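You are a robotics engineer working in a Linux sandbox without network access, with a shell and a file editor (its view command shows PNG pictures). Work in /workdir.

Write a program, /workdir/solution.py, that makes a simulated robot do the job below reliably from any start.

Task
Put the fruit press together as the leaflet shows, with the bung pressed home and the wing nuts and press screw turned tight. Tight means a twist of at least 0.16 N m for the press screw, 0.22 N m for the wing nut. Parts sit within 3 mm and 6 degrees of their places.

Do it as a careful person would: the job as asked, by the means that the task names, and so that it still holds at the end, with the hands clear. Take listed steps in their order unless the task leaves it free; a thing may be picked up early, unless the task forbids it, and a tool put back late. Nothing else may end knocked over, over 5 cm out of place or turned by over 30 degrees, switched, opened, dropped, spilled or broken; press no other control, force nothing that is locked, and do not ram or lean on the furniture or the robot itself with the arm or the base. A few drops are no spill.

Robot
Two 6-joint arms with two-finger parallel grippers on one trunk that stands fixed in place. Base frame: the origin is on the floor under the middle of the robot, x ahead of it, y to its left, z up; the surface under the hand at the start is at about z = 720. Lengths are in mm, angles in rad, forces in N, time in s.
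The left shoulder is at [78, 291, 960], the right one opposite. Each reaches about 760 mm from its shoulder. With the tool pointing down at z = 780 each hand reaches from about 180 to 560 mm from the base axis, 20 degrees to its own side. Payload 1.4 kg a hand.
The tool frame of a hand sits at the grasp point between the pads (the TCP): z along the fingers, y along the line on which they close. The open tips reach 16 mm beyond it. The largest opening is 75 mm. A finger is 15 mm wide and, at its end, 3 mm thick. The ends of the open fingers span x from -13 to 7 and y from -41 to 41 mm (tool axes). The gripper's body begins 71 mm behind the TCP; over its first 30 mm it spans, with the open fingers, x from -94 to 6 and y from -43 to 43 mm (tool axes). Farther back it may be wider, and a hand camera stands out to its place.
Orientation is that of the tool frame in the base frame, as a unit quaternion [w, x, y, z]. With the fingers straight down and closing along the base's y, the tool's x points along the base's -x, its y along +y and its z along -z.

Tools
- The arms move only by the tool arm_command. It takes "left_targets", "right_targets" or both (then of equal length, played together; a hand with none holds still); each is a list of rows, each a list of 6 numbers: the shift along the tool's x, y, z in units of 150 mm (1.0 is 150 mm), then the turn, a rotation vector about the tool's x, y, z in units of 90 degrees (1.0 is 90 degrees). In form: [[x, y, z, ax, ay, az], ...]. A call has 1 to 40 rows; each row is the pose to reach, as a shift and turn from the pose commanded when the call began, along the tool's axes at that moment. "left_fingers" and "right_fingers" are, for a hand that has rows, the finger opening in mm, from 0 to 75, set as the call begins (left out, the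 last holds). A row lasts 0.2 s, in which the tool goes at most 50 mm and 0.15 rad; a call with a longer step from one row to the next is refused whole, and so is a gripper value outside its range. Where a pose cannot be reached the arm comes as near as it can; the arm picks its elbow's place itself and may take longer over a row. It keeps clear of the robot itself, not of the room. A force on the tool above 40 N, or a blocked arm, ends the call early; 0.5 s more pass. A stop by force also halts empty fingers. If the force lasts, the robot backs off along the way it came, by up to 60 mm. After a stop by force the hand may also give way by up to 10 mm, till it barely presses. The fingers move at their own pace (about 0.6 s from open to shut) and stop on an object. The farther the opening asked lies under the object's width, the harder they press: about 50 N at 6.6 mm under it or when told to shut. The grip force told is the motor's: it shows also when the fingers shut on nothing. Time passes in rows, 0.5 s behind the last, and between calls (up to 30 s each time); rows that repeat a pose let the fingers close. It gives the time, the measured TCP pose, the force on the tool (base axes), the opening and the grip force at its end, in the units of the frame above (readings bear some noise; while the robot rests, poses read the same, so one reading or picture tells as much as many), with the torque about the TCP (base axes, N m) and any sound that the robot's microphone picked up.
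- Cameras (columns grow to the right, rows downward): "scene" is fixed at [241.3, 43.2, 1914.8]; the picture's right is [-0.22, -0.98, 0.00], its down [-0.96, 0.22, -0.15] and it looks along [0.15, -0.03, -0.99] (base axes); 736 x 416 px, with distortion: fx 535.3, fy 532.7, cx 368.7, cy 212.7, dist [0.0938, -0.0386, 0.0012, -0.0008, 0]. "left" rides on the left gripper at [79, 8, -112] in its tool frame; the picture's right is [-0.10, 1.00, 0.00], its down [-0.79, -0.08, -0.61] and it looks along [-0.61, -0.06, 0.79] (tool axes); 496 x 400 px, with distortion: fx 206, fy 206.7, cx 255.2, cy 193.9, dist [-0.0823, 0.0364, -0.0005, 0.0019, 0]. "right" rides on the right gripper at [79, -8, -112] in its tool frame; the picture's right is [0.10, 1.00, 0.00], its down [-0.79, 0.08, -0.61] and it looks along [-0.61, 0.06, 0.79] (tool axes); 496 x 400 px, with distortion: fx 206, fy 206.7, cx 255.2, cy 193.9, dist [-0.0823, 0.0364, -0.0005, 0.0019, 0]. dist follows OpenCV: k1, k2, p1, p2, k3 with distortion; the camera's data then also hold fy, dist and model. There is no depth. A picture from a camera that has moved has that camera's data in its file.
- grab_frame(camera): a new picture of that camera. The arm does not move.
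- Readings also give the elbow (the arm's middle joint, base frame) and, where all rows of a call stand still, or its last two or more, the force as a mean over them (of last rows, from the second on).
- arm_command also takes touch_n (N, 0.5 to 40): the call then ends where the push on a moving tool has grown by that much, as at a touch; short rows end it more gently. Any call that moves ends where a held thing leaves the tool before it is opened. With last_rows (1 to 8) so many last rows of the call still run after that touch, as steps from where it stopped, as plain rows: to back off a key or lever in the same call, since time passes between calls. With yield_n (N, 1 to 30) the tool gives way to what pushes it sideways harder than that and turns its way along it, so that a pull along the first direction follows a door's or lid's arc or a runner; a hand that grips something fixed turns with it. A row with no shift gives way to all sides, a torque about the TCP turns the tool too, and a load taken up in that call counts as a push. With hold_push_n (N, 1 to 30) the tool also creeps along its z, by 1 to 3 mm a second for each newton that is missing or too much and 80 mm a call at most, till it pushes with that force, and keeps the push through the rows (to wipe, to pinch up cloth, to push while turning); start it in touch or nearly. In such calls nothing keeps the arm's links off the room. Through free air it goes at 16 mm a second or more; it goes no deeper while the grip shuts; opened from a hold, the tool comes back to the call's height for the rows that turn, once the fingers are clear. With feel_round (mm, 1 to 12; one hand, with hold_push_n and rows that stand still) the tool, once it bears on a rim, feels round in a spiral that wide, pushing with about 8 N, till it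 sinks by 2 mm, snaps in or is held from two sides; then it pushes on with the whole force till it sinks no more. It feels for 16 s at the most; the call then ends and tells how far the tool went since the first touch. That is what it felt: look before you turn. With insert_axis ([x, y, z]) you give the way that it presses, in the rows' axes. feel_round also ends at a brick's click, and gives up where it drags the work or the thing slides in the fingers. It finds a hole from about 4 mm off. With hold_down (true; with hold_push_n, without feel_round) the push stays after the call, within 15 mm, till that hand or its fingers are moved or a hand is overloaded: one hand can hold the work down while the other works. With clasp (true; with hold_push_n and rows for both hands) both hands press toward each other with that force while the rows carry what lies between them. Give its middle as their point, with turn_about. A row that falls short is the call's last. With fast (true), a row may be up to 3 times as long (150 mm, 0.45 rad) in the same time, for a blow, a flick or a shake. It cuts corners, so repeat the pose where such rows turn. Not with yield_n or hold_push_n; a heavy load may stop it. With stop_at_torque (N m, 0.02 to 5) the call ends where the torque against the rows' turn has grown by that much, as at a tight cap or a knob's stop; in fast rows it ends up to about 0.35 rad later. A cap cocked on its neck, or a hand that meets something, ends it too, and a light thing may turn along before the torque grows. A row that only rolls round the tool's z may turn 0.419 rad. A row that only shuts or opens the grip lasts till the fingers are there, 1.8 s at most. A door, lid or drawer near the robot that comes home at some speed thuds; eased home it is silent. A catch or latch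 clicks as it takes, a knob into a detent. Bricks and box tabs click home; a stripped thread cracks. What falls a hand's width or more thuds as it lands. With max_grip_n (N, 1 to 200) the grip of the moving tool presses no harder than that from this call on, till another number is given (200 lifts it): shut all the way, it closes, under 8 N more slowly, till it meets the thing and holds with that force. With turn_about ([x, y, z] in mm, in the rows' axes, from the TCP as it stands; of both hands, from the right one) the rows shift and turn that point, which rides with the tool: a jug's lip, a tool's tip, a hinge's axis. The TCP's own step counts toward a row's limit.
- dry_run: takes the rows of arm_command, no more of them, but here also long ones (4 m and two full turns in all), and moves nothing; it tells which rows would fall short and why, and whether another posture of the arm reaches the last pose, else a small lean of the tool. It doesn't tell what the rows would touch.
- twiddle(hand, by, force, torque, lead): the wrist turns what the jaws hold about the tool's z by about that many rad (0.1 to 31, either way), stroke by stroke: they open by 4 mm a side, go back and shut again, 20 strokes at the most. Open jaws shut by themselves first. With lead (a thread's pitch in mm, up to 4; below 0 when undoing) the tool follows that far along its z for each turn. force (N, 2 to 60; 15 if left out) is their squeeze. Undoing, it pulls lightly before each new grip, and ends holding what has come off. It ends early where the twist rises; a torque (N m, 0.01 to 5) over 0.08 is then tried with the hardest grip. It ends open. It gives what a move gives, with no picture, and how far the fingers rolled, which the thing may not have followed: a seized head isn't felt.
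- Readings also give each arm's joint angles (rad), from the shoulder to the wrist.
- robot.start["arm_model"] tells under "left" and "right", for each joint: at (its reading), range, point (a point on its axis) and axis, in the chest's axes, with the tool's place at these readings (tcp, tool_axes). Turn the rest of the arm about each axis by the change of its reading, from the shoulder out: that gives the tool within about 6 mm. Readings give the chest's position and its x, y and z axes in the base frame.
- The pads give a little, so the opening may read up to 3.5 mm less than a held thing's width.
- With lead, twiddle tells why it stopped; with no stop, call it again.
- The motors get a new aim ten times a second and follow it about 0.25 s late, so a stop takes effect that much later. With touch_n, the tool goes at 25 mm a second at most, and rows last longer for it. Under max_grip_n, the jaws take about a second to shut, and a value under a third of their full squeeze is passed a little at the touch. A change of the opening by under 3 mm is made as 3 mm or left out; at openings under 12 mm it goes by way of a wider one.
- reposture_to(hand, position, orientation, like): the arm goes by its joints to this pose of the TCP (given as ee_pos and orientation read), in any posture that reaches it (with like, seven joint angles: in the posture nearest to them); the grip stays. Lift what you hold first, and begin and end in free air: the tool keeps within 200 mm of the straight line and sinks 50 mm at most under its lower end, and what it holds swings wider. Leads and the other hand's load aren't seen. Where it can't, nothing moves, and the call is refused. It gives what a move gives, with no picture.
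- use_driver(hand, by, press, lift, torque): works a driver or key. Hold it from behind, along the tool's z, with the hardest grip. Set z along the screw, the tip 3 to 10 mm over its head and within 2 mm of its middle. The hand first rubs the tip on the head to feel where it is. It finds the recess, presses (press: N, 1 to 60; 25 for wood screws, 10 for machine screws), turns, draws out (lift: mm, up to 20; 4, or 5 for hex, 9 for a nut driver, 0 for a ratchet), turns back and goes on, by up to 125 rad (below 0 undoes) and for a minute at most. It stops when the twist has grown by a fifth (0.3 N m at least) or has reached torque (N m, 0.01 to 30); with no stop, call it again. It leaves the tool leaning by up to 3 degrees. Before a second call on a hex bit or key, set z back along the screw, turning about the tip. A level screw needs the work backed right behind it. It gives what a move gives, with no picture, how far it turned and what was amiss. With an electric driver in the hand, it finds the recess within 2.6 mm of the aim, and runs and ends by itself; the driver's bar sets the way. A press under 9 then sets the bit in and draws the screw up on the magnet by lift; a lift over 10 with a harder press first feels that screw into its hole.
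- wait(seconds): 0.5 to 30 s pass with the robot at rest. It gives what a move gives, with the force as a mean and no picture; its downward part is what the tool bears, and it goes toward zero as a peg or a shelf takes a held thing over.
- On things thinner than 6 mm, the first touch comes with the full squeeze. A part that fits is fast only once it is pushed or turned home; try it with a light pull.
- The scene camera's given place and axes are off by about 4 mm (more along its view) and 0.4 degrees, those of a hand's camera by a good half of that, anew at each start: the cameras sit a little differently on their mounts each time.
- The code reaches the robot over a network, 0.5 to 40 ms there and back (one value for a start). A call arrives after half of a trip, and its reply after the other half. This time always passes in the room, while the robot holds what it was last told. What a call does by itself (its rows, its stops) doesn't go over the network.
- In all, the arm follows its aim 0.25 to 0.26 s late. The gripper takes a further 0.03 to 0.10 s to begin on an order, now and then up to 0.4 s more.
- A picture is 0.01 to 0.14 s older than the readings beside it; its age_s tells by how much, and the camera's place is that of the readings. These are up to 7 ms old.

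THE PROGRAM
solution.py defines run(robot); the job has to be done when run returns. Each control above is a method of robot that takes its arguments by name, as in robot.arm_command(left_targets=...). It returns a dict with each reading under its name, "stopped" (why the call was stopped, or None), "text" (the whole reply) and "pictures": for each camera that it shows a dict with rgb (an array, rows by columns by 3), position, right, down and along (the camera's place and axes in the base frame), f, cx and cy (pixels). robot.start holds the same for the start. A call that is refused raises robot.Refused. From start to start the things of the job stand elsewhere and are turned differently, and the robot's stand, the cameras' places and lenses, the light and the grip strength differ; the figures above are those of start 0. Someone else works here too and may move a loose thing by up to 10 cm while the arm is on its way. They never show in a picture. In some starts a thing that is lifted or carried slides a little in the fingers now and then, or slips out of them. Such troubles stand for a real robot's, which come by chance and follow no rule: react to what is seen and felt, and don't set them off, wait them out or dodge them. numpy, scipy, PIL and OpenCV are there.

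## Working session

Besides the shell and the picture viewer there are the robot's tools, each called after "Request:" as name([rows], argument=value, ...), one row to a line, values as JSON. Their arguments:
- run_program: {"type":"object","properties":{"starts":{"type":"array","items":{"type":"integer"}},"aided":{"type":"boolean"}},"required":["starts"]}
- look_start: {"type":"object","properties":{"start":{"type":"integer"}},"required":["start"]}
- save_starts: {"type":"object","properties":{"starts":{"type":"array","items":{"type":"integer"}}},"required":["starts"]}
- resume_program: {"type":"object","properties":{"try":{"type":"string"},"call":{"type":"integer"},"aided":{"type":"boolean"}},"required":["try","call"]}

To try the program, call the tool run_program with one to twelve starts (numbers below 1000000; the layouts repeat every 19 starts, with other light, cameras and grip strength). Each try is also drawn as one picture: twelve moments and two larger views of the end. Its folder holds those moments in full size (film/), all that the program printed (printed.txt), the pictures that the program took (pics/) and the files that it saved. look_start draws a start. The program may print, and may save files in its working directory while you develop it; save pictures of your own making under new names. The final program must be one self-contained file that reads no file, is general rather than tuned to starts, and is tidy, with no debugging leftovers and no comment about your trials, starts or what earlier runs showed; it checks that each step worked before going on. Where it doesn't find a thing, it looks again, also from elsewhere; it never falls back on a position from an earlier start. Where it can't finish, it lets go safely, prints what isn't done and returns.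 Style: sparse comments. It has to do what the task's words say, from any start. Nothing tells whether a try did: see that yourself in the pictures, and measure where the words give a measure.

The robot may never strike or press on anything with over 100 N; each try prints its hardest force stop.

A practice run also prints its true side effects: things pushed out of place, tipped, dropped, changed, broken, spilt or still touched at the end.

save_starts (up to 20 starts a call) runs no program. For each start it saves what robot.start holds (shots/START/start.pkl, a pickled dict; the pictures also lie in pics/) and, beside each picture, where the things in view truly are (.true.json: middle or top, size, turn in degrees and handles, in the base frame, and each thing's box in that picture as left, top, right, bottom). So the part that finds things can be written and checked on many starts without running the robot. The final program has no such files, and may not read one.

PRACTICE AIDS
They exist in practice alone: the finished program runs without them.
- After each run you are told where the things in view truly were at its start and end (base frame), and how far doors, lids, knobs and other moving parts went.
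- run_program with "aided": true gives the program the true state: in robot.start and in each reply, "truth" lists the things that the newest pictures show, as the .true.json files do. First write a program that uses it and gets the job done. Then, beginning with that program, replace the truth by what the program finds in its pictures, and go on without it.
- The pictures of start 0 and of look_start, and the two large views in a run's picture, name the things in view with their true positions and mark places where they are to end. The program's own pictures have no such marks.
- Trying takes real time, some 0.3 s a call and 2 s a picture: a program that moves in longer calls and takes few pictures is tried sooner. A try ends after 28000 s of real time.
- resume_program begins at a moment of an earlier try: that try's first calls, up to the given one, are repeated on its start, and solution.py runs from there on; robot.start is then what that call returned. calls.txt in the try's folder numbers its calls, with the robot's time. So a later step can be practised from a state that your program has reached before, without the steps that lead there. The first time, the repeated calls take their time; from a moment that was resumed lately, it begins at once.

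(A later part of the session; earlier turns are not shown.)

```bash
cd /workdir; cat src/f_plan.py
```

```text
# ---------------------------------------------------------------- planning

# Where on the pads a part is taken (tool x and z), and what that costs.
BITES = ((-2, 3, 0.0), (0, 8, 0.15), (3, 11.5, 0.5), (0, 11.5, 0.5))
NO_WAY = 1e3
ABOVE_ALL = TABLE + 135
NEAR_EDGE = 300.0
SPARE, PINCH_SPARE = 14.0, 9.0


def fingertips(gap):
    """The corners of the fingers' ends and of the gripper's body, in the tool frame."""
    half = np.asarray(gap, float)[..., None, None] / 2
    corners = np.array([[8, 2, 16], [-5, 2, 16], [-94, 26, -48.0]]) + half * [0, 1, 0]
    return np.concatenate([corners, corners * [1, -1, 1]], -2)


def grasps_of(part, holds, room, arm):
    """All ways to take a part by these holds: tool poses in its frame, widths and costs."""
    poses, widths, costs = [], [], []
    spins = pose(pointing(0, np.arange(-180, 180, 5.0)))
    for (frame, width, cost), flip, (x, z, extra) in itertools.product(holds, (0, 180), BITES):
        ways = frame @ pose(rz(flip)) @ spins @ shift(-x, 0, -z)
        hand = arm.hand_balls(width + 10)
        balls = np.concatenate([carry(ways, hand[:, :3]), np.tile(hand[:, 3:], (len(ways), 1, 1))], -1)
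        ways = ways[room.clearance(balls, [Thing(part, np.eye(4))], 3, floor=False) > 2.5]
        poses += list(ways)
        widths += [width] * len(ways)
        costs += [cost + extra] * len(ways)
    return np.array(poses), np.array(widths), np.array(costs)


def pinches_of(thing):
    """Ways to pinch a slim thing anyhow as it lies, also with the hand leaned sideways."""
    yaw, lean, tilt = grid(np.arange(0, 360, 7.5), (-30, -20, -10, 0, 10, 20, 30), np.arange(-30, 60, 5)).T
    points = (carry(thing.pose, np.r_[thing.part.corners, thing.part.points]) - thing.middle) @ rz(yaw)
    points *= np.abs(points[..., :1]) < 22
    low, high = points.min(1), points.max(1)
    widths, centres = (high - low)[:, 1], thing.middle + (rz(yaw) @ (low + high)[..., None])[..., 0] / 2
    tools = pose(rz(yaw) @ rx(lean) @ pointing(0, tilt), centres) @ shift(-1.5, 0, -11.5)
    lift = thing.corners[:, 2].min() + 2 - carry(tools, fingertips(widths + PINCH_SPARE))[..., 2].min(1)
    tools[:, 2, 3] += np.maximum(lift, 0)
    costs, usable = (widths - widths.min()) / 25 + (lean / 40) ** 2 + np.maximum(lift, 0) / 6, (lift < 7) & (widths < 62)
    return inv(thing.pose) @ tools[usable], widths[usable], costs[usable]


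class Stop:
    """A pose in which a part is put down or taken up. It is reached from above, the last way (entry) in touch."""

    def __init__(self, local, on=None, entry=0.0, lands=None, cost=0.0, spare=8.0, peek=None):
        self.local, self.on, self.entry, self.cost, self.spare = local, on, entry, cost, spare
        self.lands, self.peek = lands, peek

    @property
    def where(self):
        return self.local if self.on is None else self.on.pose @ self.local

    def holds(self, thing):
        """Whether the thing is here already."""
        if not thing.found or self.on is None or thing.holder is not self.on:
            return False
        error = (thing.pose - (self.where if self.lands is None else self.lands))[:3, 3]
        return np.linalg.norm(error[:2]) < 2 and error[2] < 3 and slant(thing.pose) < 5

    @property
    def rise(self):
        return max(self.entry + 24, ABOVE_ALL - self.where[2, 3])


class Planner:
    def __init__(self, room):
        self.room, self.grasps, self.shunned = room, {}, []
        trunk = Part("trunk", None, 0, 0)
        trunk.slab(300, 800, 0, 215, 0, 0, x=12)
        self.fixtures = [Thing(trunk.finish(), on_table(0, 0))]

    def obstacles(self, *apart):
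        return [thing for thing in self.room.known() if thing not in apart] + self.fixtures

    def clearance(self, arm, q, gap):
        """How far the arm and its load keep from all things, and from the height to which any loose thing reaches."""
        balls = arm.balls(q, gap)[..., :-13, :]
        links = arm.link_balls(q)[..., 5:, :]
        if arm.cargo:
            part = arm.cargo.part
            points = carry(arm.tool(q) @ arm.cargo.local, np.r_[part.corners, part.spots])
            balls = np.concatenate([balls, np.concatenate([points, 0 * points[..., :1]], -1)], -2)
        balls = np.concatenate([balls, links], -2)
        above = (balls[..., 2] - balls[..., 3]).min(-1) - ABOVE_ALL + 45
        return np.minimum(self.room.clearance(balls, self.obstacles(arm.cargo), 30.0), above)

    def route(self, arm, goal, gap):
        """Corners of a way in joint space that keeps off everything."""
        start, lift = arm.q, np.array([0, -1, 0, 1, 0, 0.0])
        low, high = arm.chain.limits.T + [[0.08], [-0.08]]
        rooms = self.clearance(arm, np.array([start, goal]), gap)
        ends = arm.chain.fk(np.array([start, goal]))

        def clear(corners, most):
            for a, b in zip([start, *corners], corners):
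                path = np.linspace(a, b, int(np.abs(b - a).max() / 0.05) + 3)
                apart = np.linalg.norm(arm.chain.fk(path)[:, None, :2, 3] - ends[:, :2, 3], axis=-1)
                need = np.minimum((rooms - 2 + 0.15 * apart).min(1), most)
                if (self.clearance(arm, path, gap) < need).any():
                    return False
            return True

        def length(corners):
            return np.linalg.norm(np.diff([start, *corners], axis=0) * [3, 3, 2, 1, 1, 0.7], axis=1).sum()

        def climbs(q):
            straight = arm.chain.ik(pose(p=np.outer([40, 80, 120], UP)) @ arm.chain.fk(q))
            steps = [[]] + [list(straight[:k + 1]) for k in np.flatnonzero(arm.margin(straight) > 0.03)]
            return steps + [way + [np.clip([q, *way][-1] + by * lift, low, high)] for way in steps[:3] for by in (0.12, 0.3)]

        rng, ups, downs = np.random.default_rng(0), climbs(start), [way[::-1] + [goal] for way in climbs(goal)]
        ways = sorted((up + down for up in ups for down in downs), key=length)
        middles = np.clip((start + goal) / 2 + 0.35 * lift + rng.normal(0, [0.25, 0.25, 0.3, 0.4, 0.3, 0.5], (120, 6)), low, high)
        ways += sorted((ups[rng.integers(len(ups))] + [q] + downs[rng.integers(len(downs))]
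                        for q in middles[middles[:, 2] > 0.5]), key=length)
        for most, corners in itertools.product((22, 10), ways):
            if clear(corners, most):
                return corners
        raise Failed("no free way for the arm")

    def way_out(self, thing):
        """The least shift along the table after which the thing can be lifted past what overhangs it."""
        points, others = carry(thing.pose, thing.part.points), self.obstacles(thing)
        if thing.holder is None:
            for distance in (0, 8, 16, 24, 32, 40):
                shifts = at_height(ngon(distance, 12), 0)
                lifts = (points + shifts[:, None])[:, None] + np.outer(np.arange(3, 45, 8), UP)[:, None]
                rooms = [self.room.room_at(lift.reshape(-1, 3), others) for lift in lifts[:12 if distance else 1]]
                if max(rooms) > (3 if distance else 0):
                    return shifts[np.argmax(rooms)]
        return np.zeros(3)

    def slides(self, thing, farthest):
        """For each direction, the shifts along the table that are open to the thing, with the room that they gain."""
        points, others = carry(thing.pose, thing.part.points), self.obstacles(thing)
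        first = self.room.room_at(points, others)
        for direction in at_height(ngon(1, 24), 0):
            steps = []
            for way in np.outer(np.arange(8, farthest + 1, 8), direction):
                room = self.room.room_at(points + way, others)
                if room < min(first - 1, 3) or thing.middle[0] + way[0] < NEAR_EDGE:
                    break
                steps.append((min(room, 25) - first - 0.1 * np.linalg.norm(way), way))
            if steps:
                yield steps

    def roomier(self, thing):
        """Places close by with more room, to which the thing can be slid."""
        steps = sorted(itertools.chain(*self.slides(thing, 40)), key=lambda step: -step[0])
        return [Stop(pose(p=way) @ thing.pose) for _, way in steps[:3]]

    def push(self, thing):
        """How the closed fingertips can push the thing to more room: arm, first tool pose and shift."""
        yaw, lean, tilt = grid(np.arange(0, 360, 10), np.arange(-50, 51, 10), np.arange(-20, 61, 5)).T
        attitudes, stop, best = rz(yaw) @ rx(lean) @ pointing(0, tilt), Stop(thing.pose), (0, None)
        for steps, arm in itertools.product(self.slides(thing, 80), self.room.arms):
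            ahead = unit(steps[0][1])
            start = thing.middle + ahead * (((thing.corners - thing.middle) @ ahead).min() - 12)
            tools = pose(attitudes, np.r_[start[:2], thing.corners[:, 2].min() + 7]) @ shift(-1.5, 0, -13)
            for gain, way in [(0, -8 * ahead), (0, 0 * ahead), *steps]:
                moved = pose(p=way + 8 * ahead) @ tools
                cost = self.reach_cost(arm, moved, stop.rise)
                free, touched = cost < NO_WAY, [thing] if way @ ahead >= 0 else []
                if free.any():
                    cost[free] += self.crowd_cost(arm, moved[free], np.zeros(free.sum()), stop, touched)
                if cost.min() >= NO_WAY:
                    break
                if gain > best[0]:
                    best = gain, (arm, tools[cost.argmin()], way + 8 * ahead)
                tools = tools[cost < NO_WAY]
        dbg("push", best[0], *best[1] or ())
        return best[1]

    def free_places(self, thing, lie, step=45, keep_off=()):
        """For each turn of the thing, lying so, its poses on the open table that suit the one arm, the other and both."""
        y0, y1 = self.room.area[2:]
        spots = at_height(grid(np.arange(NEAR_EDGE + 20, 520, 20), np.arange(y0 + 120, y1 - 120, 20)), TABLE + 20)
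        reaches = np.array([np.abs(np.linalg.norm((spots - arm.chain.shoulder)[:, :2], axis=1) - 340) for arm in self.room.arms])
        lie = pose(p=-np.r_[carry(lie, thing.part.middle)[:2], carry(lie, thing.part.corners)[:, 2].min()]) @ lie
        bulk = thing.part.middle + grid(*(span(half, 30) for half in thing.part.halves))
        footprint, places = np.unique((carry(lie, bulk) * [1, 1, 0]).round(), axis=0), []
        for yaw in range(0, 360, step):
            points = spots[:, None] + footprint @ rz(yaw).T
            rooms = self.room.clearance(np.dstack([points, 0 * points[..., 0]]), self.obstacles(thing), 95, floor=False)
            usable = (rooms > 25) & (points[..., 0].min(1) > NEAR_EDGE)
            for point in keep_off:
                rooms -= 3 * np.maximum(170 - np.linalg.norm((points - point)[..., :2], axis=2).min(1), 0)
            best = {np.argmax(np.where(usable, rooms - 0.3 * reach, -np.inf)) for reach in (*reaches, reaches.max(0))}
            places += [on_table(*spots[k, :2], yaw) @ lie for k in best if usable[k]]
        return places

    def set_downs(self, thing, keep_off=()):
        return [Stop(place) for place in self.free_places(thing, thing.resting, 45, keep_off)]

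    def lay_downs(self, thing):
        return [Stop(place, spare=12) for place in self.free_places(thing, thing.part.rests[-1][0], 30)]

    def reach_cost(self, arm, tools, rise):
        cost = 0.0
        for height in (0, rise):
            margin = arm.margin(arm.solve(shift(z=height) @ tools, exact=False))
            cost = np.maximum(cost, np.where(margin < 0.07, NO_WAY, 4 * np.maximum(0.35 - margin, 0) ** 2 / 0.35))
        return cost

    def crowd_cost(self, arm, tools, gaps, stop, apart, least=0.8):
        """What the nearness of other things costs on the way straight up from these tool poses, and for the view."""
        cost = np.zeros(len(tools))
        for height in np.r_[0, np.arange(12, stop.rise + 20, 25).clip(None, stop.rise)]:
            open_ = np.flatnonzero(cost < NO_WAY)
            if len(open_):
                lifted = shift(z=height) @ tools[open_]
                balls = arm.balls(arm.solve(lifted, exact=False), gaps[open_], lifted)
                room = self.room.clearance(np.delete(balls, np.s_[-13:-8], 1), self.obstacles(*apart), 20, floor=False)
                floor = (balls[..., 2] - balls[..., 3]).min(1) - TABLE
                price = 1.5 * (1 - room / 20) ** 3 + np.maximum(1 - floor / 4, 0)
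                cost[open_] = np.maximum(cost[open_], np.where((room < least) | (floor < 2 * least - 1.6), NO_WAY, price))
        ahead = carry(shift(z=25) @ tools @ arm.lens, [[0, 0, 30]])
        view = self.room.clearance(np.dstack([ahead, 0 * ahead[..., 0]]), self.obstacles(*apart), 45, floor=False)
        return cost + 1.5 * (1 - view / 45)

    def plan(self, thing, goals, middles=(), taste=None, rough=False):
        """The first carry of the cheapest chain of carries: its cost, arm, grasp, width and where it ends."""
        part, arms, pinched = thing.part, self.room.arms, rough and thing.part.slim
        if (part, rough) not in self.grasps:
            self.grasps[part, rough] = grasps_of(part, part.holds + part.pinches * rough, self.room, arms[0])
        poses, widths, costs = pinches_of(thing) if pinched else self.grasps[part, rough]
        holder = thing.holder if thing.holder in arms else None
        if holder:
            poses, widths, costs = np.r_[poses, [inv(thing.local)]], np.r_[widths, holder.gap + 2], np.r_[costs, 0]
        n = len(poses)
        stops = [Stop(thing.pose, spare=PINCH_SPARE if pinched else SPARE), *middles, *goals]
        ends = np.arange(len(stops)) > len(middles)
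        puts = [stop.where for stop in stops]
        takes = [where if stop.lands is None else stop.lands for stop, where in zip(stops, puts)]
        edge = np.array([[8, 0, 16, 1], [-5, 0, 16, 1], [-94, 0, -48, 1], [100, 0, -125, 1.0]]).T

        def first_guess(where, stop):
            tools = where @ poses
            above = (tools[:, 2] @ edge).min(1) > TABLE - 0.5
            cost = np.full((len(arms), n), NO_WAY)
            for row, arm in zip(cost, arms):
                row[above] = self.reach_cost(arm, tools[above], stop.rise)
                for tool in [tool for user, tool in self.shunned if user is arm]:
                    near = np.linalg.norm(tools[:, :3, 3] - tool[:3, 3], axis=1) < 20
                    row += 0.7 * near * ((tools[:, :3, :3] * tool[:3, :3]).sum((1, 2)) > 2.9)
            return cost.ravel()

        table = np.full((2, len(stops), len(arms) * n), NO_WAY)
        for i, stop in enumerate(stops):
            if i:
                table[1, i] = first_guess(puts[i], stop) + stop.cost
            if i and not ends[i]:
                table[0, i] = table[1, i] - stop.cost if stop.lands is None else first_guess(takes[i], stop)
            elif i and taste:
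                table[1, i] += np.concatenate([taste(arm, puts[i] @ poses) for arm in arms])
        if not holder:
            table[0, 0] = first_guess(takes[0], stops[0])
        checked = table >= NO_WAY
        if holder:
            table[0, 1:, n - 1::n] = NO_WAY
            table[0, 0, arms.index(holder) * n + n - 1] = 0
        holding = np.tile(costs, len(arms)) + 2.0
        for _ in range(400):
            reached, chains = np.where(np.arange(len(stops)), NO_WAY, 0.0), []
            for _ in range(3 if middles else 1):
                lifted = reached[:, None] + table[0]
                held = lifted.min(0) + holding
                total = held + table[1]
                reached = total.min(1)
                chains.append((np.where(ends, reached, 2 * NO_WAY), total, lifted))
            last = int(np.argmin([chain[0].min() for chain in chains]))
            cost, i = chains[last][0].min(), chains[last][0].argmin()
            if cost >= NO_WAY:
                return None
            sure = True
            for _, total, lifted in chains[last::-1]:
                g, end = total[i].argmin(), i
                i = lifted[:, g].argmin()
                merit = lifted[i] + holding + table[1, end]
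                for side, row in ((0, i), (1, end)):
                    if not checked[side, row, g]:
                        sure = False
                        batch = np.argsort(np.where(checked[side, row], 2 * NO_WAY, merit))[:120]
                        batch = batch[~checked[side, row, batch] & (merit[batch] < NO_WAY)]
                        checked[side, row, batch] = True
                        for k, arm in enumerate(arms):
                            own = batch[batch // n == k]
                            tools = (takes, puts)[side][row] @ poses[own % n]
                            gaps = widths[own % n] + (stops[row].spare if side else stops[0].spare)
                            table[side, row, own] += self.crowd_cost(arm, tools, gaps, stops[row], [thing])
            if sure:
                dbg("plan", thing.part.name, float(cost), "carries", last + 1, arms[g // n], "tilts", tilt_of(takes[0] @ poses[g % n]), tilt_of(puts[end] @ poses[g % n]), "width", widths[g % n], "to", puts[end])
                return cost, arms[g // n], poses[g % n], widths[g % n], stops[end]
        return None
```

```bash
cd /workdir; cat src/g_job.py src/j_steps.py
```

```text
# ---------------------------------------------------------------- looking and moving

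# Tool place, heading and tilt of the left hand's first looks; the right hand's are their mirror image.
SURVEY = (((340, 400, 1000), 0, 0), ((470, 330, 1010), -25, 22), ((340, 150, 1000), 20, 0),
          ((420, 60, 1010), -15, 28), ((330, 60, 990), -75, 5))
PARK = ((230, 520, 1010), 10, 5)


class Hands:
    def __init__(self, robot):
        self.robot = robot
        self.left, self.right = self.arms = [Arm(robot, side) for side in ("left", "right")]
        self.left.other, self.right.other = self.right, self.left
        self.scene = Mount(robot.start["pictures"]["scene"])
        self.room = room = Room(self.arms)
        self.planner, self.trying, self.waiting = Planner(room), None, []
        self.base, self.rack, self.cage, self.beam, self.ram, self.strainer, self.block, self.bung, self.leaflet = (
            room.add(make()) for make in
            (make_base, make_rack, make_cage, make_beam, make_ram, make_strainer, make_block, make_bung, make_leaflet))
        stave, nut = make_stave(), make_nut()
        self.staves = [room.add(stave, pocket, self.rack) for pocket in POCKETS]
        self.nuts = [room.add(nut), room.add(nut)]
        self.screw = room.add(make_screw(), pose(rz(90), (0, 0, 4)), self.block)

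    def view(self, picture, arm=None):
        mount = arm or self.scene
        q = arm and arm.chain.ik(camera_pose(picture) @ inv(arm.lens)) - TRAIL * arm.slack
        balls = np.vstack([other.balls(other.q, other.gap) for other in self.arms])
        eye = arm.pose @ arm.lens @ nudge(arm.errors[11:]) if arm else mount.camera(q, mount.errors)
        balls = np.c_[carry(inv(eye), balls[:, :3]), balls[:, 3] + (1.5 if arm else 8)]
        return View(picture, mount, q, balls[np.linalg.norm(balls[:, :3], axis=1) > balls[:, 3] + 25])

    def snap(self, arm=None):
        name = arm.side if arm else "scene"
        return self.view(self.robot.grab_frame(camera=name)["pictures"][name], arm)

    def look(self, arm, at=None):
        """A picture by the hand's camera. Laid over the press and the thing, it corrects the hand's place."""
        room, view = self.room, self.snap(arm)
        if at is None:
            return view
        given, place, before, results = view.pose, at.local, at.pose, []
        seated = at.rides(self.base)
        loose = spread(0.7, 0.7, 0.2, az=0.6) if seated else spread(2, 2, 0.2, az=150 / at.part.size)
        movers = {} if at is self.base else {at: loose}
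        press = room.family(self.base)
        shown = list(dict.fromkeys(press + room.family(at)))
        for coarse in (False, True):
            view.pose, at.local = given, place
            if coarse and seated:
                room.swivel(view, shown, 1.5)
            elif coarse:
                room.choose([view], at, pose(p=grid(span(5, 1), span(5, 1), span(2, 1))) @ before, 1.0)
                level = shift(z=before[2, 3] - at.pose[2, 3])
                view.pose = level @ view.pose
                at.put(level @ at.pose, at.holder)
            room.adjust([view], movers, press, reaches=(3.5, 2.5, 1.5))
            results.append((np.prod(room.agreement([view], *shown)), view.pose, at.local))
        _, view.pose, at.local = max(results, key=lambda result: result[0])
        if seated:
            view.pose, at.local = before @ inv(at.pose) @ view.pose, place
        arm.correction = view.pose @ inv(given) @ arm.correction
        dbg("  camera", (arm.pose - inv(arm.correction) @ arm.pose)[:3, 3], np.degrees(angle_axis(arm.correction[:3, :3])), results[0][0], results[1][0], movers and at)
        return view

    def posture(self, arm, place, yaw, tilt):
        return arm.chain.ik(pose(pointing(arm.sign * yaw, tilt), np.multiply(place, [1, arm.sign, 1])))

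    def park(self, arm):
        q = self.posture(arm, *PARK)
        if np.abs(arm.q - q).max() > 0.1:
            arm.sweep(self.planner.route(arm, q, arm.gap))

    def travel(self, arm, q, fingers=None):
        if arm.margin(q) < -0.05:
            raise Failed("the place is out of reach")
        self.park(arm.other)
        arm.correction = np.eye(4)
        arm.sweep(self.planner.route(arm, q, max(arm.gap, fingers or 0)), fingers=fingers, rest=2)

    def tour(self, arm, lean):
        """Pictures of the whole table by the hand's camera."""
        shots = []
        for place, yaw, tilt in SURVEY:
            arm.sweep([self.posture(arm, place, yaw + lean, tilt + abs(lean) / 2)], fingers=75, rest=2)
            shots.append(self.snap(arm))
        arm.tone = np.median([view.table_tone() for view in shots], 0) - 0.1
        arm.sweep([self.posture(arm, (380, 300, 1030), 0, 15), self.posture(arm, *PARK)])
        return shots

    def survey(self):
        """Finds all things, and with them the errors of the arms and cameras."""
        room = self.room
        views = [self.view(self.robot.start["pictures"]["scene"])]
        for arm in self.arms:
            arm.sweep([self.posture(arm, *PARK)])
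        views.append(self.snap())
        self.scene.tone = views[-1].table_tone()
        large = [self.base, self.rack, self.cage, self.beam, self.ram, self.strainer, self.block]
        for lean in (0, 20, -20):
            shots = {arm: self.tour(arm, lean) for arm in self.arms}
            for least in (0.42, 0.42, 0.36, 0.3):
                for thing in large:
                    if not thing.found:
                        room.search(views, thing, least=least)
                for arm in self.arms:
                    views += self.align(arm, shots[arm], views, [thing for thing in large if thing.found])
                if all(thing.found for thing in large) and (least < 0.4 or not any(shots.values())):
                    break
            if self.base.found and all(arm.aligned for arm in self.arms):
                break
        else:
            raise Failed("the press was not found")
        x, y, yaw = grid(span(7, 1.2), span(7, 1.2), span(3, 1)).T
        room.choose(views, self.base, self.base.pose @ pose(rz(yaw), np.c_[x, y, 0 * x]), 1.0)
        room.area = WORK_AREA[:2] + around(self.base.middle, 510)[2:]
        self.find_leaflet(views)
        for thing in large:
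            if thing is not self.base and not (thing.found and room.search(views, thing, around(thing.middle, 75))):
                room.search(views, thing)
        room.adjust(views, {thing: spread(5, 5, 0.3, az=2) for thing in large if thing.found}, reaches=(4, 3, 3, 2, 2, 1.5), learn=True)
        sides = [self.base.pose @ pose(rz(yaw)) for yaw in (0, 180)]
        self.base.put(min(sides, key=lambda M: room.shade(views, carry(M, [DRAIN, 0, FLOOR - 2]))))
        for thing in (*self.nuts, self.bung):
            room.search(views, thing, least=0.33)
        dbg("SURVEY", self)
        with contextlib.suppress(Failed):
            self.find(views)

    def find_leaflet(self, views):
        middle = self.base.pose[:2, 3] + [190, 150]
        self.leaflet.put(on_table(*middle))
        for half, step, blur in (((130, 260, 18), (14, 14, 4.5), 3.0), ((14, 14, 4), (3, 3, 1), 1.0)):
            x, y, yaw = grid(*map(span, half, step)).T
            poses = self.leaflet.pose @ pose(rz(yaw), np.c_[x, y, 0 * x])
            self.room.choose(self.room.best_views(views, carry(self.leaflet.pose, [50, 0, 110]), 20, 2) + views[1:2],
                             self.leaflet, poses, blur)
        self.room.adjust(views, {self.leaflet: spread(5, 5, az=2)})
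        dbg("leaflet", self.leaflet, self.room.agreement(views, self.leaflet))

    def align(self, arm, shots, views, things):
        """Takes from shots those that can be laid over the things, and returns them."""
        room, good, merits = self.room, [], {}
        marks = [member for thing in things for member in room.family(thing)]
        for view in sorted(shots, key=lambda view: -len(room.outline(view, marks)[0])):
            guide = good or [other for other in views if other.mount is arm]
            errors, doubt = arm.errors, arm.doubt
            if guide:
                room.adjust(guide, {}, marks, reaches=(1.5,), learn=True)
            view.pose = arm.camera(view.q, arm.errors)
            arm.errors, arm.doubt = errors, doubt
            room.swivel(view, marks, 3.5 if guide else 8.0)
            room.adjust([view], {}, marks, reaches=(5, 4, 3, 2))
            fits, counts = np.transpose([room.agreement([view], thing) for thing in things])
            merits[view] = fits @ counts / (counts.sum() + 30)
            dbg("  align", arm.side, merits[view], fits, counts)
            good = [other for other in merits if merits[other] > max(0.42, 0.8 * max(merits.values()))]
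        shots[:] = [view for view in shots if view not in good]
        arm.aligned |= bool(good)
        if arm.aligned:
            room.adjust(views + good, {thing: spread(5, 5, 0.3, az=2) for thing in things}, marks)
        return good

    def vantage(self, point, distances, apart_from=None):
        """Takes a hand to where its camera sees the point well, and returns that arm."""
        options, probes = [], point + np.r_[at_height(ngon(12, 5), 3), [6 * UP]]
        things = [thing for thing in self.room.known() if np.linalg.norm(thing.middle - point) > 5]
        yaw, tilt, distance = grid(np.arange(-160, 161, 20), np.arange(-45, 46, 10), distances).T
        for arm in self.arms:
            tools = pose(pointing(yaw, tilt), point) @ pose(p=-arm.lens[:3, 3] - np.outer(distance, [-0.25, 0, 0.97]))
            stack = arm.solve(tools, exact=False)
            cost = distance / 60 + np.abs(tilt + 10) / 30 + 0.2 * np.abs(stack - arm.q).sum(1)
            usable = arm.margin(stack) > 0.22
            options += [(price, arm, q, eye) for price, q, eye in zip(cost[usable], stack[usable], carry(tools[usable], [arm.lens[:3, 3]])[:, 0])]
        options = [(price + 1.5 * self.room.hidden(eye, probes, things).sum(), arm, q) for price, arm, q, eye in options
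                   if apart_from is None or np.linalg.norm(eye - apart_from) > 80]
        for price, arm, q in sorted(options, key=lambda option: option[0]):
            if price < 11 and self.planner.clearance(arm, q, arm.gap) > 20:
                self.travel(arm, q)
                return arm
        return None

    def lost(self):
        """The things without a place that have not been looked for since."""
        return [thing for thing in self.room.things if thing.local is None and not thing.sought]

    def need(self, thing):
        if not thing.found:
            raise Failed(f"the {thing.part.name} was not found")

    def find(self, earlier=()):
        """Looks for the things without a place, from one side after another."""
        refuted = []
        for view in self.lookouts(earlier) if self.lost() else ():
            for thing in self.lost():
                if self.discover(view, thing, refuted):
                    place = thing.middle
                    dbg("FIND?", thing)
                    if not self.confirm(view, thing):
                        refuted.append(place)
                        thing.local = thing.holder = None
                dbg("FIND", thing)
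            dbg_view(self.room, view)
            if not self.lost():
                return
        for thing in self.lost():
            thing.sought = True

    def discover(self, view, thing, refuted):
        """Looks for a thing in a picture: in its last seat, close by, anywhere on the table, and on other things."""
        room = self.room
        if thing.last_seen is None:
            return room.search([view], thing, WORK_AREA, TABLE, 0.45, refuted)
        local, holder = thing.last_place
        if isinstance(holder, Thing) and holder.found:
            thing.local, thing.holder = local, holder
            doubted = any(np.linalg.norm(thing.middle - place) < 5 for place in refuted)
            if thing.part.pitch:
                room.choose([view], thing, thing.pose @ pose(rz(np.arange(0, 180, 5))), 1.0)
            room.adjust([view], {thing: spread(2, 2, 1, az=2)})
            if not doubted and room.evidence(view, thing, 0) > 0.55:
                return True
        thing.local = thing.holder = None
        if any(room.search([view], thing, area, TABLE, least, refuted)
               for area, least in ((around(thing.last_seen, 140), 0.36), (WORK_AREA, 0.45))):
            return True
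        ledges = [(self.base, FLOOR, 85), (self.rack, 29, 85), (self.beam, 15.5, 115)]
        for ledge, height, half in ledges[:3 if thing.part.small else int(thing.part.size < 55)]:
            if ledge.found and ledge is not thing:
                level = ledge.pose[2, 3] + height
                if room.search([view], thing, around(ledge.middle, half), level, 0.45, refuted):
                    if room.room_at(np.r_[thing.middle[:2], level - 3], [ledge]) < 0:
                        return True
                    thing.local = None
        return False

    def confirm(self, view, thing):
        """Takes a second, closer look at a thing that was found."""
        arm = self.vantage(thing.middle, np.array([140, 190, 250]) + thing.part.size, view.eye)
        if arm is None:
            return thing.middle[0] > WORK_AREA[0]
        view = self.look(arm, thing.holder)
        dbg_view(self.room, view)
        if thing.holder:
            return self.room.evidence(view, thing) > 0.4
        return self.room.reconsider(view, thing, 0.33)

    def lookouts(self, earlier):
        """Pictures from where the hands are, from above, and then of what is still unseen of the table."""
        room, (x0, x1, y0, y1) = self.room, self.room.area
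        cells = at_height(grid(np.arange(x0 + 40, x1, 15), np.arange(y0 + 30, y1, 15)), TABLE + 10)
        cells[np.linalg.norm((cells - self.base.middle)[:, :2], axis=1) < 90, 2] += FLOOR
        cells = cells[room.clearance(np.c_[cells, 0 * cells[:, 0]][:, None], room.known(), floor=False) > 6]
        wanted = np.ones(len(cells))
        for thing in self.lost():
            if thing.last_seen is not None:
                wanted += 30 * np.exp(-(np.linalg.norm((cells - thing.last_seen)[:, :2], axis=1) / 130) ** 4)
        near = np.linalg.norm(cells[:, None] - cells, axis=2) < 60

        def seen(view):
            wanted[(np.linalg.norm(cells - view.eye, axis=1) < 480) & ~room.covered(view, cells)] *= 0.25
            return view

        for view in earlier:
            seen(view)
        for arm in [] if earlier else sorted(self.arms, key=lambda arm: arm.pose[2, 3]) + [None]:
            yield self.look(arm)
        for _ in range(16):
            centre = np.argmax(wanted * (near @ wanted))
            wanted[centre] = 0
            arm = self.vantage(cells[centre], (200, 260, 330))
            if arm:
                yield seen(self.look(arm))
            else:
                wanted[near[centre]] *= 0.5


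# ---------------------------------------------------------------- the leaflet's steps

STAGES = ["bung", "strainer disc", "basket cage", "staves", "press ram", "cross beam", "wing nuts", "press screw"]


def upright_hand(arm, tools):
    return np.maximum(np.degrees(np.arccos(np.clip(-tools[:, 2, 2], -1, 1))) - 45, 0) / 15


class Job(Turner):
    def fit_bung(self):
        self.need(self.bung)
        goals = [Stop(pose(rz(yaw), (DRAIN, 0, FLOOR - 7.2)), self.base, 7.2) for yaw in (0, 120, 240)]
        arm, stop, goal = self.bring(self.bung, goals, self.planner.lay_downs(self.bung))
        snapped = self.press(arm, self.enter(arm, stop, goal))
        self.release(arm, stop, snapped)
        if not snapped:
            raise Failed("the bung doesn't snap home")

    def fit_strainer(self):
        self.place(self.strainer, [Stop(pose(rz(yaw), (0, 0, FLOOR)), self.base, 18) for yaw in (0, 120, 240)])

    def fit_cage(self):
        self.place(self.cage, [Stop(pose(rz(yaw), (0, 0, FLOOR)), self.base, 20) for yaw in (90, -90)])

    def slot_order(self):
        """The slots that take a stave by its narrow sides come first, while there is room beside them."""
        way = unit((self.cage.middle - self.right.chain.shoulder)[:2])
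        along = [(self.cage.pose @ slot)[:2, 0] @ way for slot in SLOTS]
        return [SLOTS[k] for k in np.argsort([-abs(a) - 0.01 * a for a in along])]

    def pick_end(self, stave, plan):
        """Takes that end of a fallen stave for its top which gives the better plan."""
        ends, costs = [stave.pose, stave.pose @ pose(ry(180), 98 * UP)], []
        for stave.local in ends:
            costs.append((plan() or [NO_WAY])[0])
        stave.local = ends[np.argmin(costs)]

    def fit_stave(self, slot):
        seat = self.cage.pose @ slot
        goals = [Stop(shift(z=drop) @ slot @ pose(rz(yaw)), self.cage, 72 - drop, seat @ pose(rz(yaw)), cost, 6)
                 for drop, cost in ((0, 0), (8, 0.3), (18, 1.5)) for yaw in (0, 180)]
        staves = [stave for stave in self.staves if stave.found]
        loose = [stave for stave in staves if stave.holder is not self.cage or np.linalg.norm((stave.pose - seat)[:2, 3]) < 10]
        if not loose:
            self.need(next(stave for stave in self.staves if not stave.found))
        pockets = [Stop(pocket, self.rack, 25) for pocket in POCKETS
                   if all(np.linalg.norm((self.rack.pose @ pocket - stave.pose)[:3, 3]) > 15 for stave in loose)]
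        for stave in sorted(loose, key=lambda stave: (stave.holder is None, stave.holder is not self.cage)):
            if stave.holder is not self.rack:
                middles = pockets + (self.planner.set_downs(stave) if slant(stave.resting) > 45 else [])
                if stave.holder is None:
                    self.pick_end(stave, lambda: self.planner.plan(stave, goals, middles, upright_hand))
                return self.place(stave, goals, middles, upright_hand)
        dbg("SLOT", heading(seat[:3, 0]))
        dbg_quiet(True)
        for middles in ([], pockets):
            plans = [self.planner.plan(stave, goals, middles, upright_hand) for stave in loose]
            costs = [plan[0] if plan else NO_WAY for plan in plans]
            if min(costs) < 4.6:
                break
        dbg_quiet(False)
        far = [np.linalg.norm(stave.middle - self.right.chain.shoulder) for stave in loose]
        self.place(loose[np.argmin(costs - 0.004 * np.array(far))], goals, pockets, upright_hand)

    def fit_ram(self):
        """Lowers the ram into the basket. It has play there, and is shifted till it stands in the middle."""
        ram, goals = self.ram, [Stop(pose(rz(yaw), (0, 0, FLOOR + 20)), self.base, 78) for yaw in (0, 120, 240)]
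        self.need(ram)
        if ram.holder is self.base:
            plan = self.planner.plan(ram, goals)
            if plan is None:
                raise Failed("no way to take the press ram")
            _, arm, grasp, width, stop = plan
            self.grip(arm, ram, grasp, width)
        else:
            arm, stop, goal = self.bring(ram, goals)
            self.lower(arm, shift(z=7) @ goal, stop.entry - 7)
        goal = self.sight(arm, stop)
        for tries_left in range(4, -1, -1):
            arm.settle(shift(z=4) @ goal, 0.6, arm.foot)
            arm.line(goal, 4, free=False)
            arm.settle(goal, 0.7, arm.foot, 2, free=False)
            arm.relax(arm.held_gap + 12)
            arm.cargo, error = None, (ram.pose - stop.where)[:3, 3] * [1, 1, 0]
            ram.put(pose(p=error) @ stop.where)
            view = self.look(arm, self.base)
            self.room.choose([view], ram, pose(p=grid(span(4, 1), span(4, 1), [0])) @ stop.where, 1.0)
            self.room.adjust([view], {ram: spread(2, 2, 0.3)})
            ram.put(ram.pose, self.base)
            dbg("  ram at", error, (ram.pose - stop.where)[:3, 3], *self.room.agreement([view], ram))
            dbg_view(self.room, view)
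            if np.linalg.norm((ram.pose - stop.where)[:2, 3]) < (1.3 if tries_left > 1 else 2) or not tries_left:
                break
            arm.relax(0)
            ram.hand_to(arm, inv(arm.pose) @ ram.pose)
            arm.cargo, goal = ram, stop.where @ inv(ram.local)
        arm.line(shift(z=35) @ arm.pose, 8, free=False)
        self.check(self.look(arm, self.base), ram, stop.entry)
        arm.line(shift(z=55) @ arm.pose, 20, free=False)
        if np.linalg.norm((ram.pose - stop.where)[:2, 3]) > 2.5:
            raise Failed("the press ram is off centre")

    def stand_nut(self, nut):
        """Stands a nut on its foot in the open. Let go at a slant, it tips onto its foot."""
        for _ in range(6):
            self.need(nut)
            if slant(nut.resting) < 10:
                return
            goals = [Stop(place @ pose(rx(side * lean), 8.4 * np.sin(np.radians(lean)) * UP), None, 0, place, cost, spare)
                     for place in self.planner.free_places(nut, np.eye(4)) for side in (-1, 1)
                     for lean, cost, spare in ((0, 0, 12), (20, 0.25, 12), (30, 0.55, 12), (36, 1.5, 4.5))]
            self.place(nut, goals, self.planner.lay_downs(nut))
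            nut.lose()
            self.find()
        raise Failed("the wing nut doesn't stand")

    def fit_beam(self):
        self.place(self.beam, [Stop(pose(rz(yaw), (0, 0, SHOULDER)), self.base, STUD_TOP - SHOULDER, peek=(-45, 0, 0))
                               for yaw in (90, -90)])

    def fit_nut(self, side):
        """Winds a nut onto the stud on this side; the two nuts are alike."""
        def order(nut):
            if not nut.found:
                return 2, 0
            if nut.holder is self.base:
                return (-2 if side * nut.local[1, 3] > 0 else 3), 0
            return -(nut.holder in self.arms), np.linalg.norm(nut.middle - goals[0].where[:3, 3])

        goals = [Stop(pose(rz(yaw), (0, side * POST, STUD_TOP - 11)), self.base, 11) for yaw in range(0, 360, 15)]
        nut = min(self.nuts, key=order)
        self.need(nut)
        if nut.holder is not self.base:
            self.stand_nut(nut)
            arm, stop, goal = self.bring(nut, goals, self.planner.set_downs(nut), upright_hand)
            self.enter(arm, stop, goal)
            self.release(arm, stop)
        self.wind(nut, TABLE + BEAM_TOP)

    def fit_screw(self):
        if self.screw.holder is not self.base:
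            goals = [Stop(pose(rz(yaw), (0, 0, SHOULDER - 10.5)), self.base, 36.5) for yaw in range(0, 360, 15)]
            arm, stop, goal = self.bring(self.screw, goals, (), upright_hand)
            self.enter(arm, stop, goal)
            self.release(arm, stop)
        self.crank(self.screw, TABLE + FLOOR + 108)

    def steps(self):
        """What is to be done, in the leaflet's order: the stage, a step and its details."""
        yield "bung", self.fit_bung
        yield "strainer disc", self.fit_strainer
        yield "basket cage", self.fit_cage
        for slot in self.slot_order():
            yield "staves", self.fit_stave, slot
        yield "press ram", self.fit_ram
        for nut in self.nuts:
            yield "cross beam", self.stand_nut, nut
        yield "cross beam", self.fit_beam
        for side in (1, -1):
            yield "wing nuts", self.fit_nut, side
        yield "press screw", self.fit_screw

    def clear_off(self):
        """Puts back whatever is still held, and takes the hands away."""
        for _ in range(3):
            try:
                self.withdraw()
                for arm in self.arms:
                    if arm.cargo:
                        self.put_aside(arm)
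                    self.park(arm)
                return
            except Failed as why:
                print(f"While clearing off, {why}.")


def run(robot):
    job, stage = Job(robot), STAGES[0]
    try:
        job.survey()
        dbg_save(job, "survey")
        for stage, *step in job.steps():
            job.attempt(*step)
            dbg_save(job, stage)
        print("The press is put together.")
    except Failed as why:
        print(f"Stopped, as {why}. Not done: {', '.join(STAGES[STAGES.index(stage):])}.")
    job.clear_off()
```

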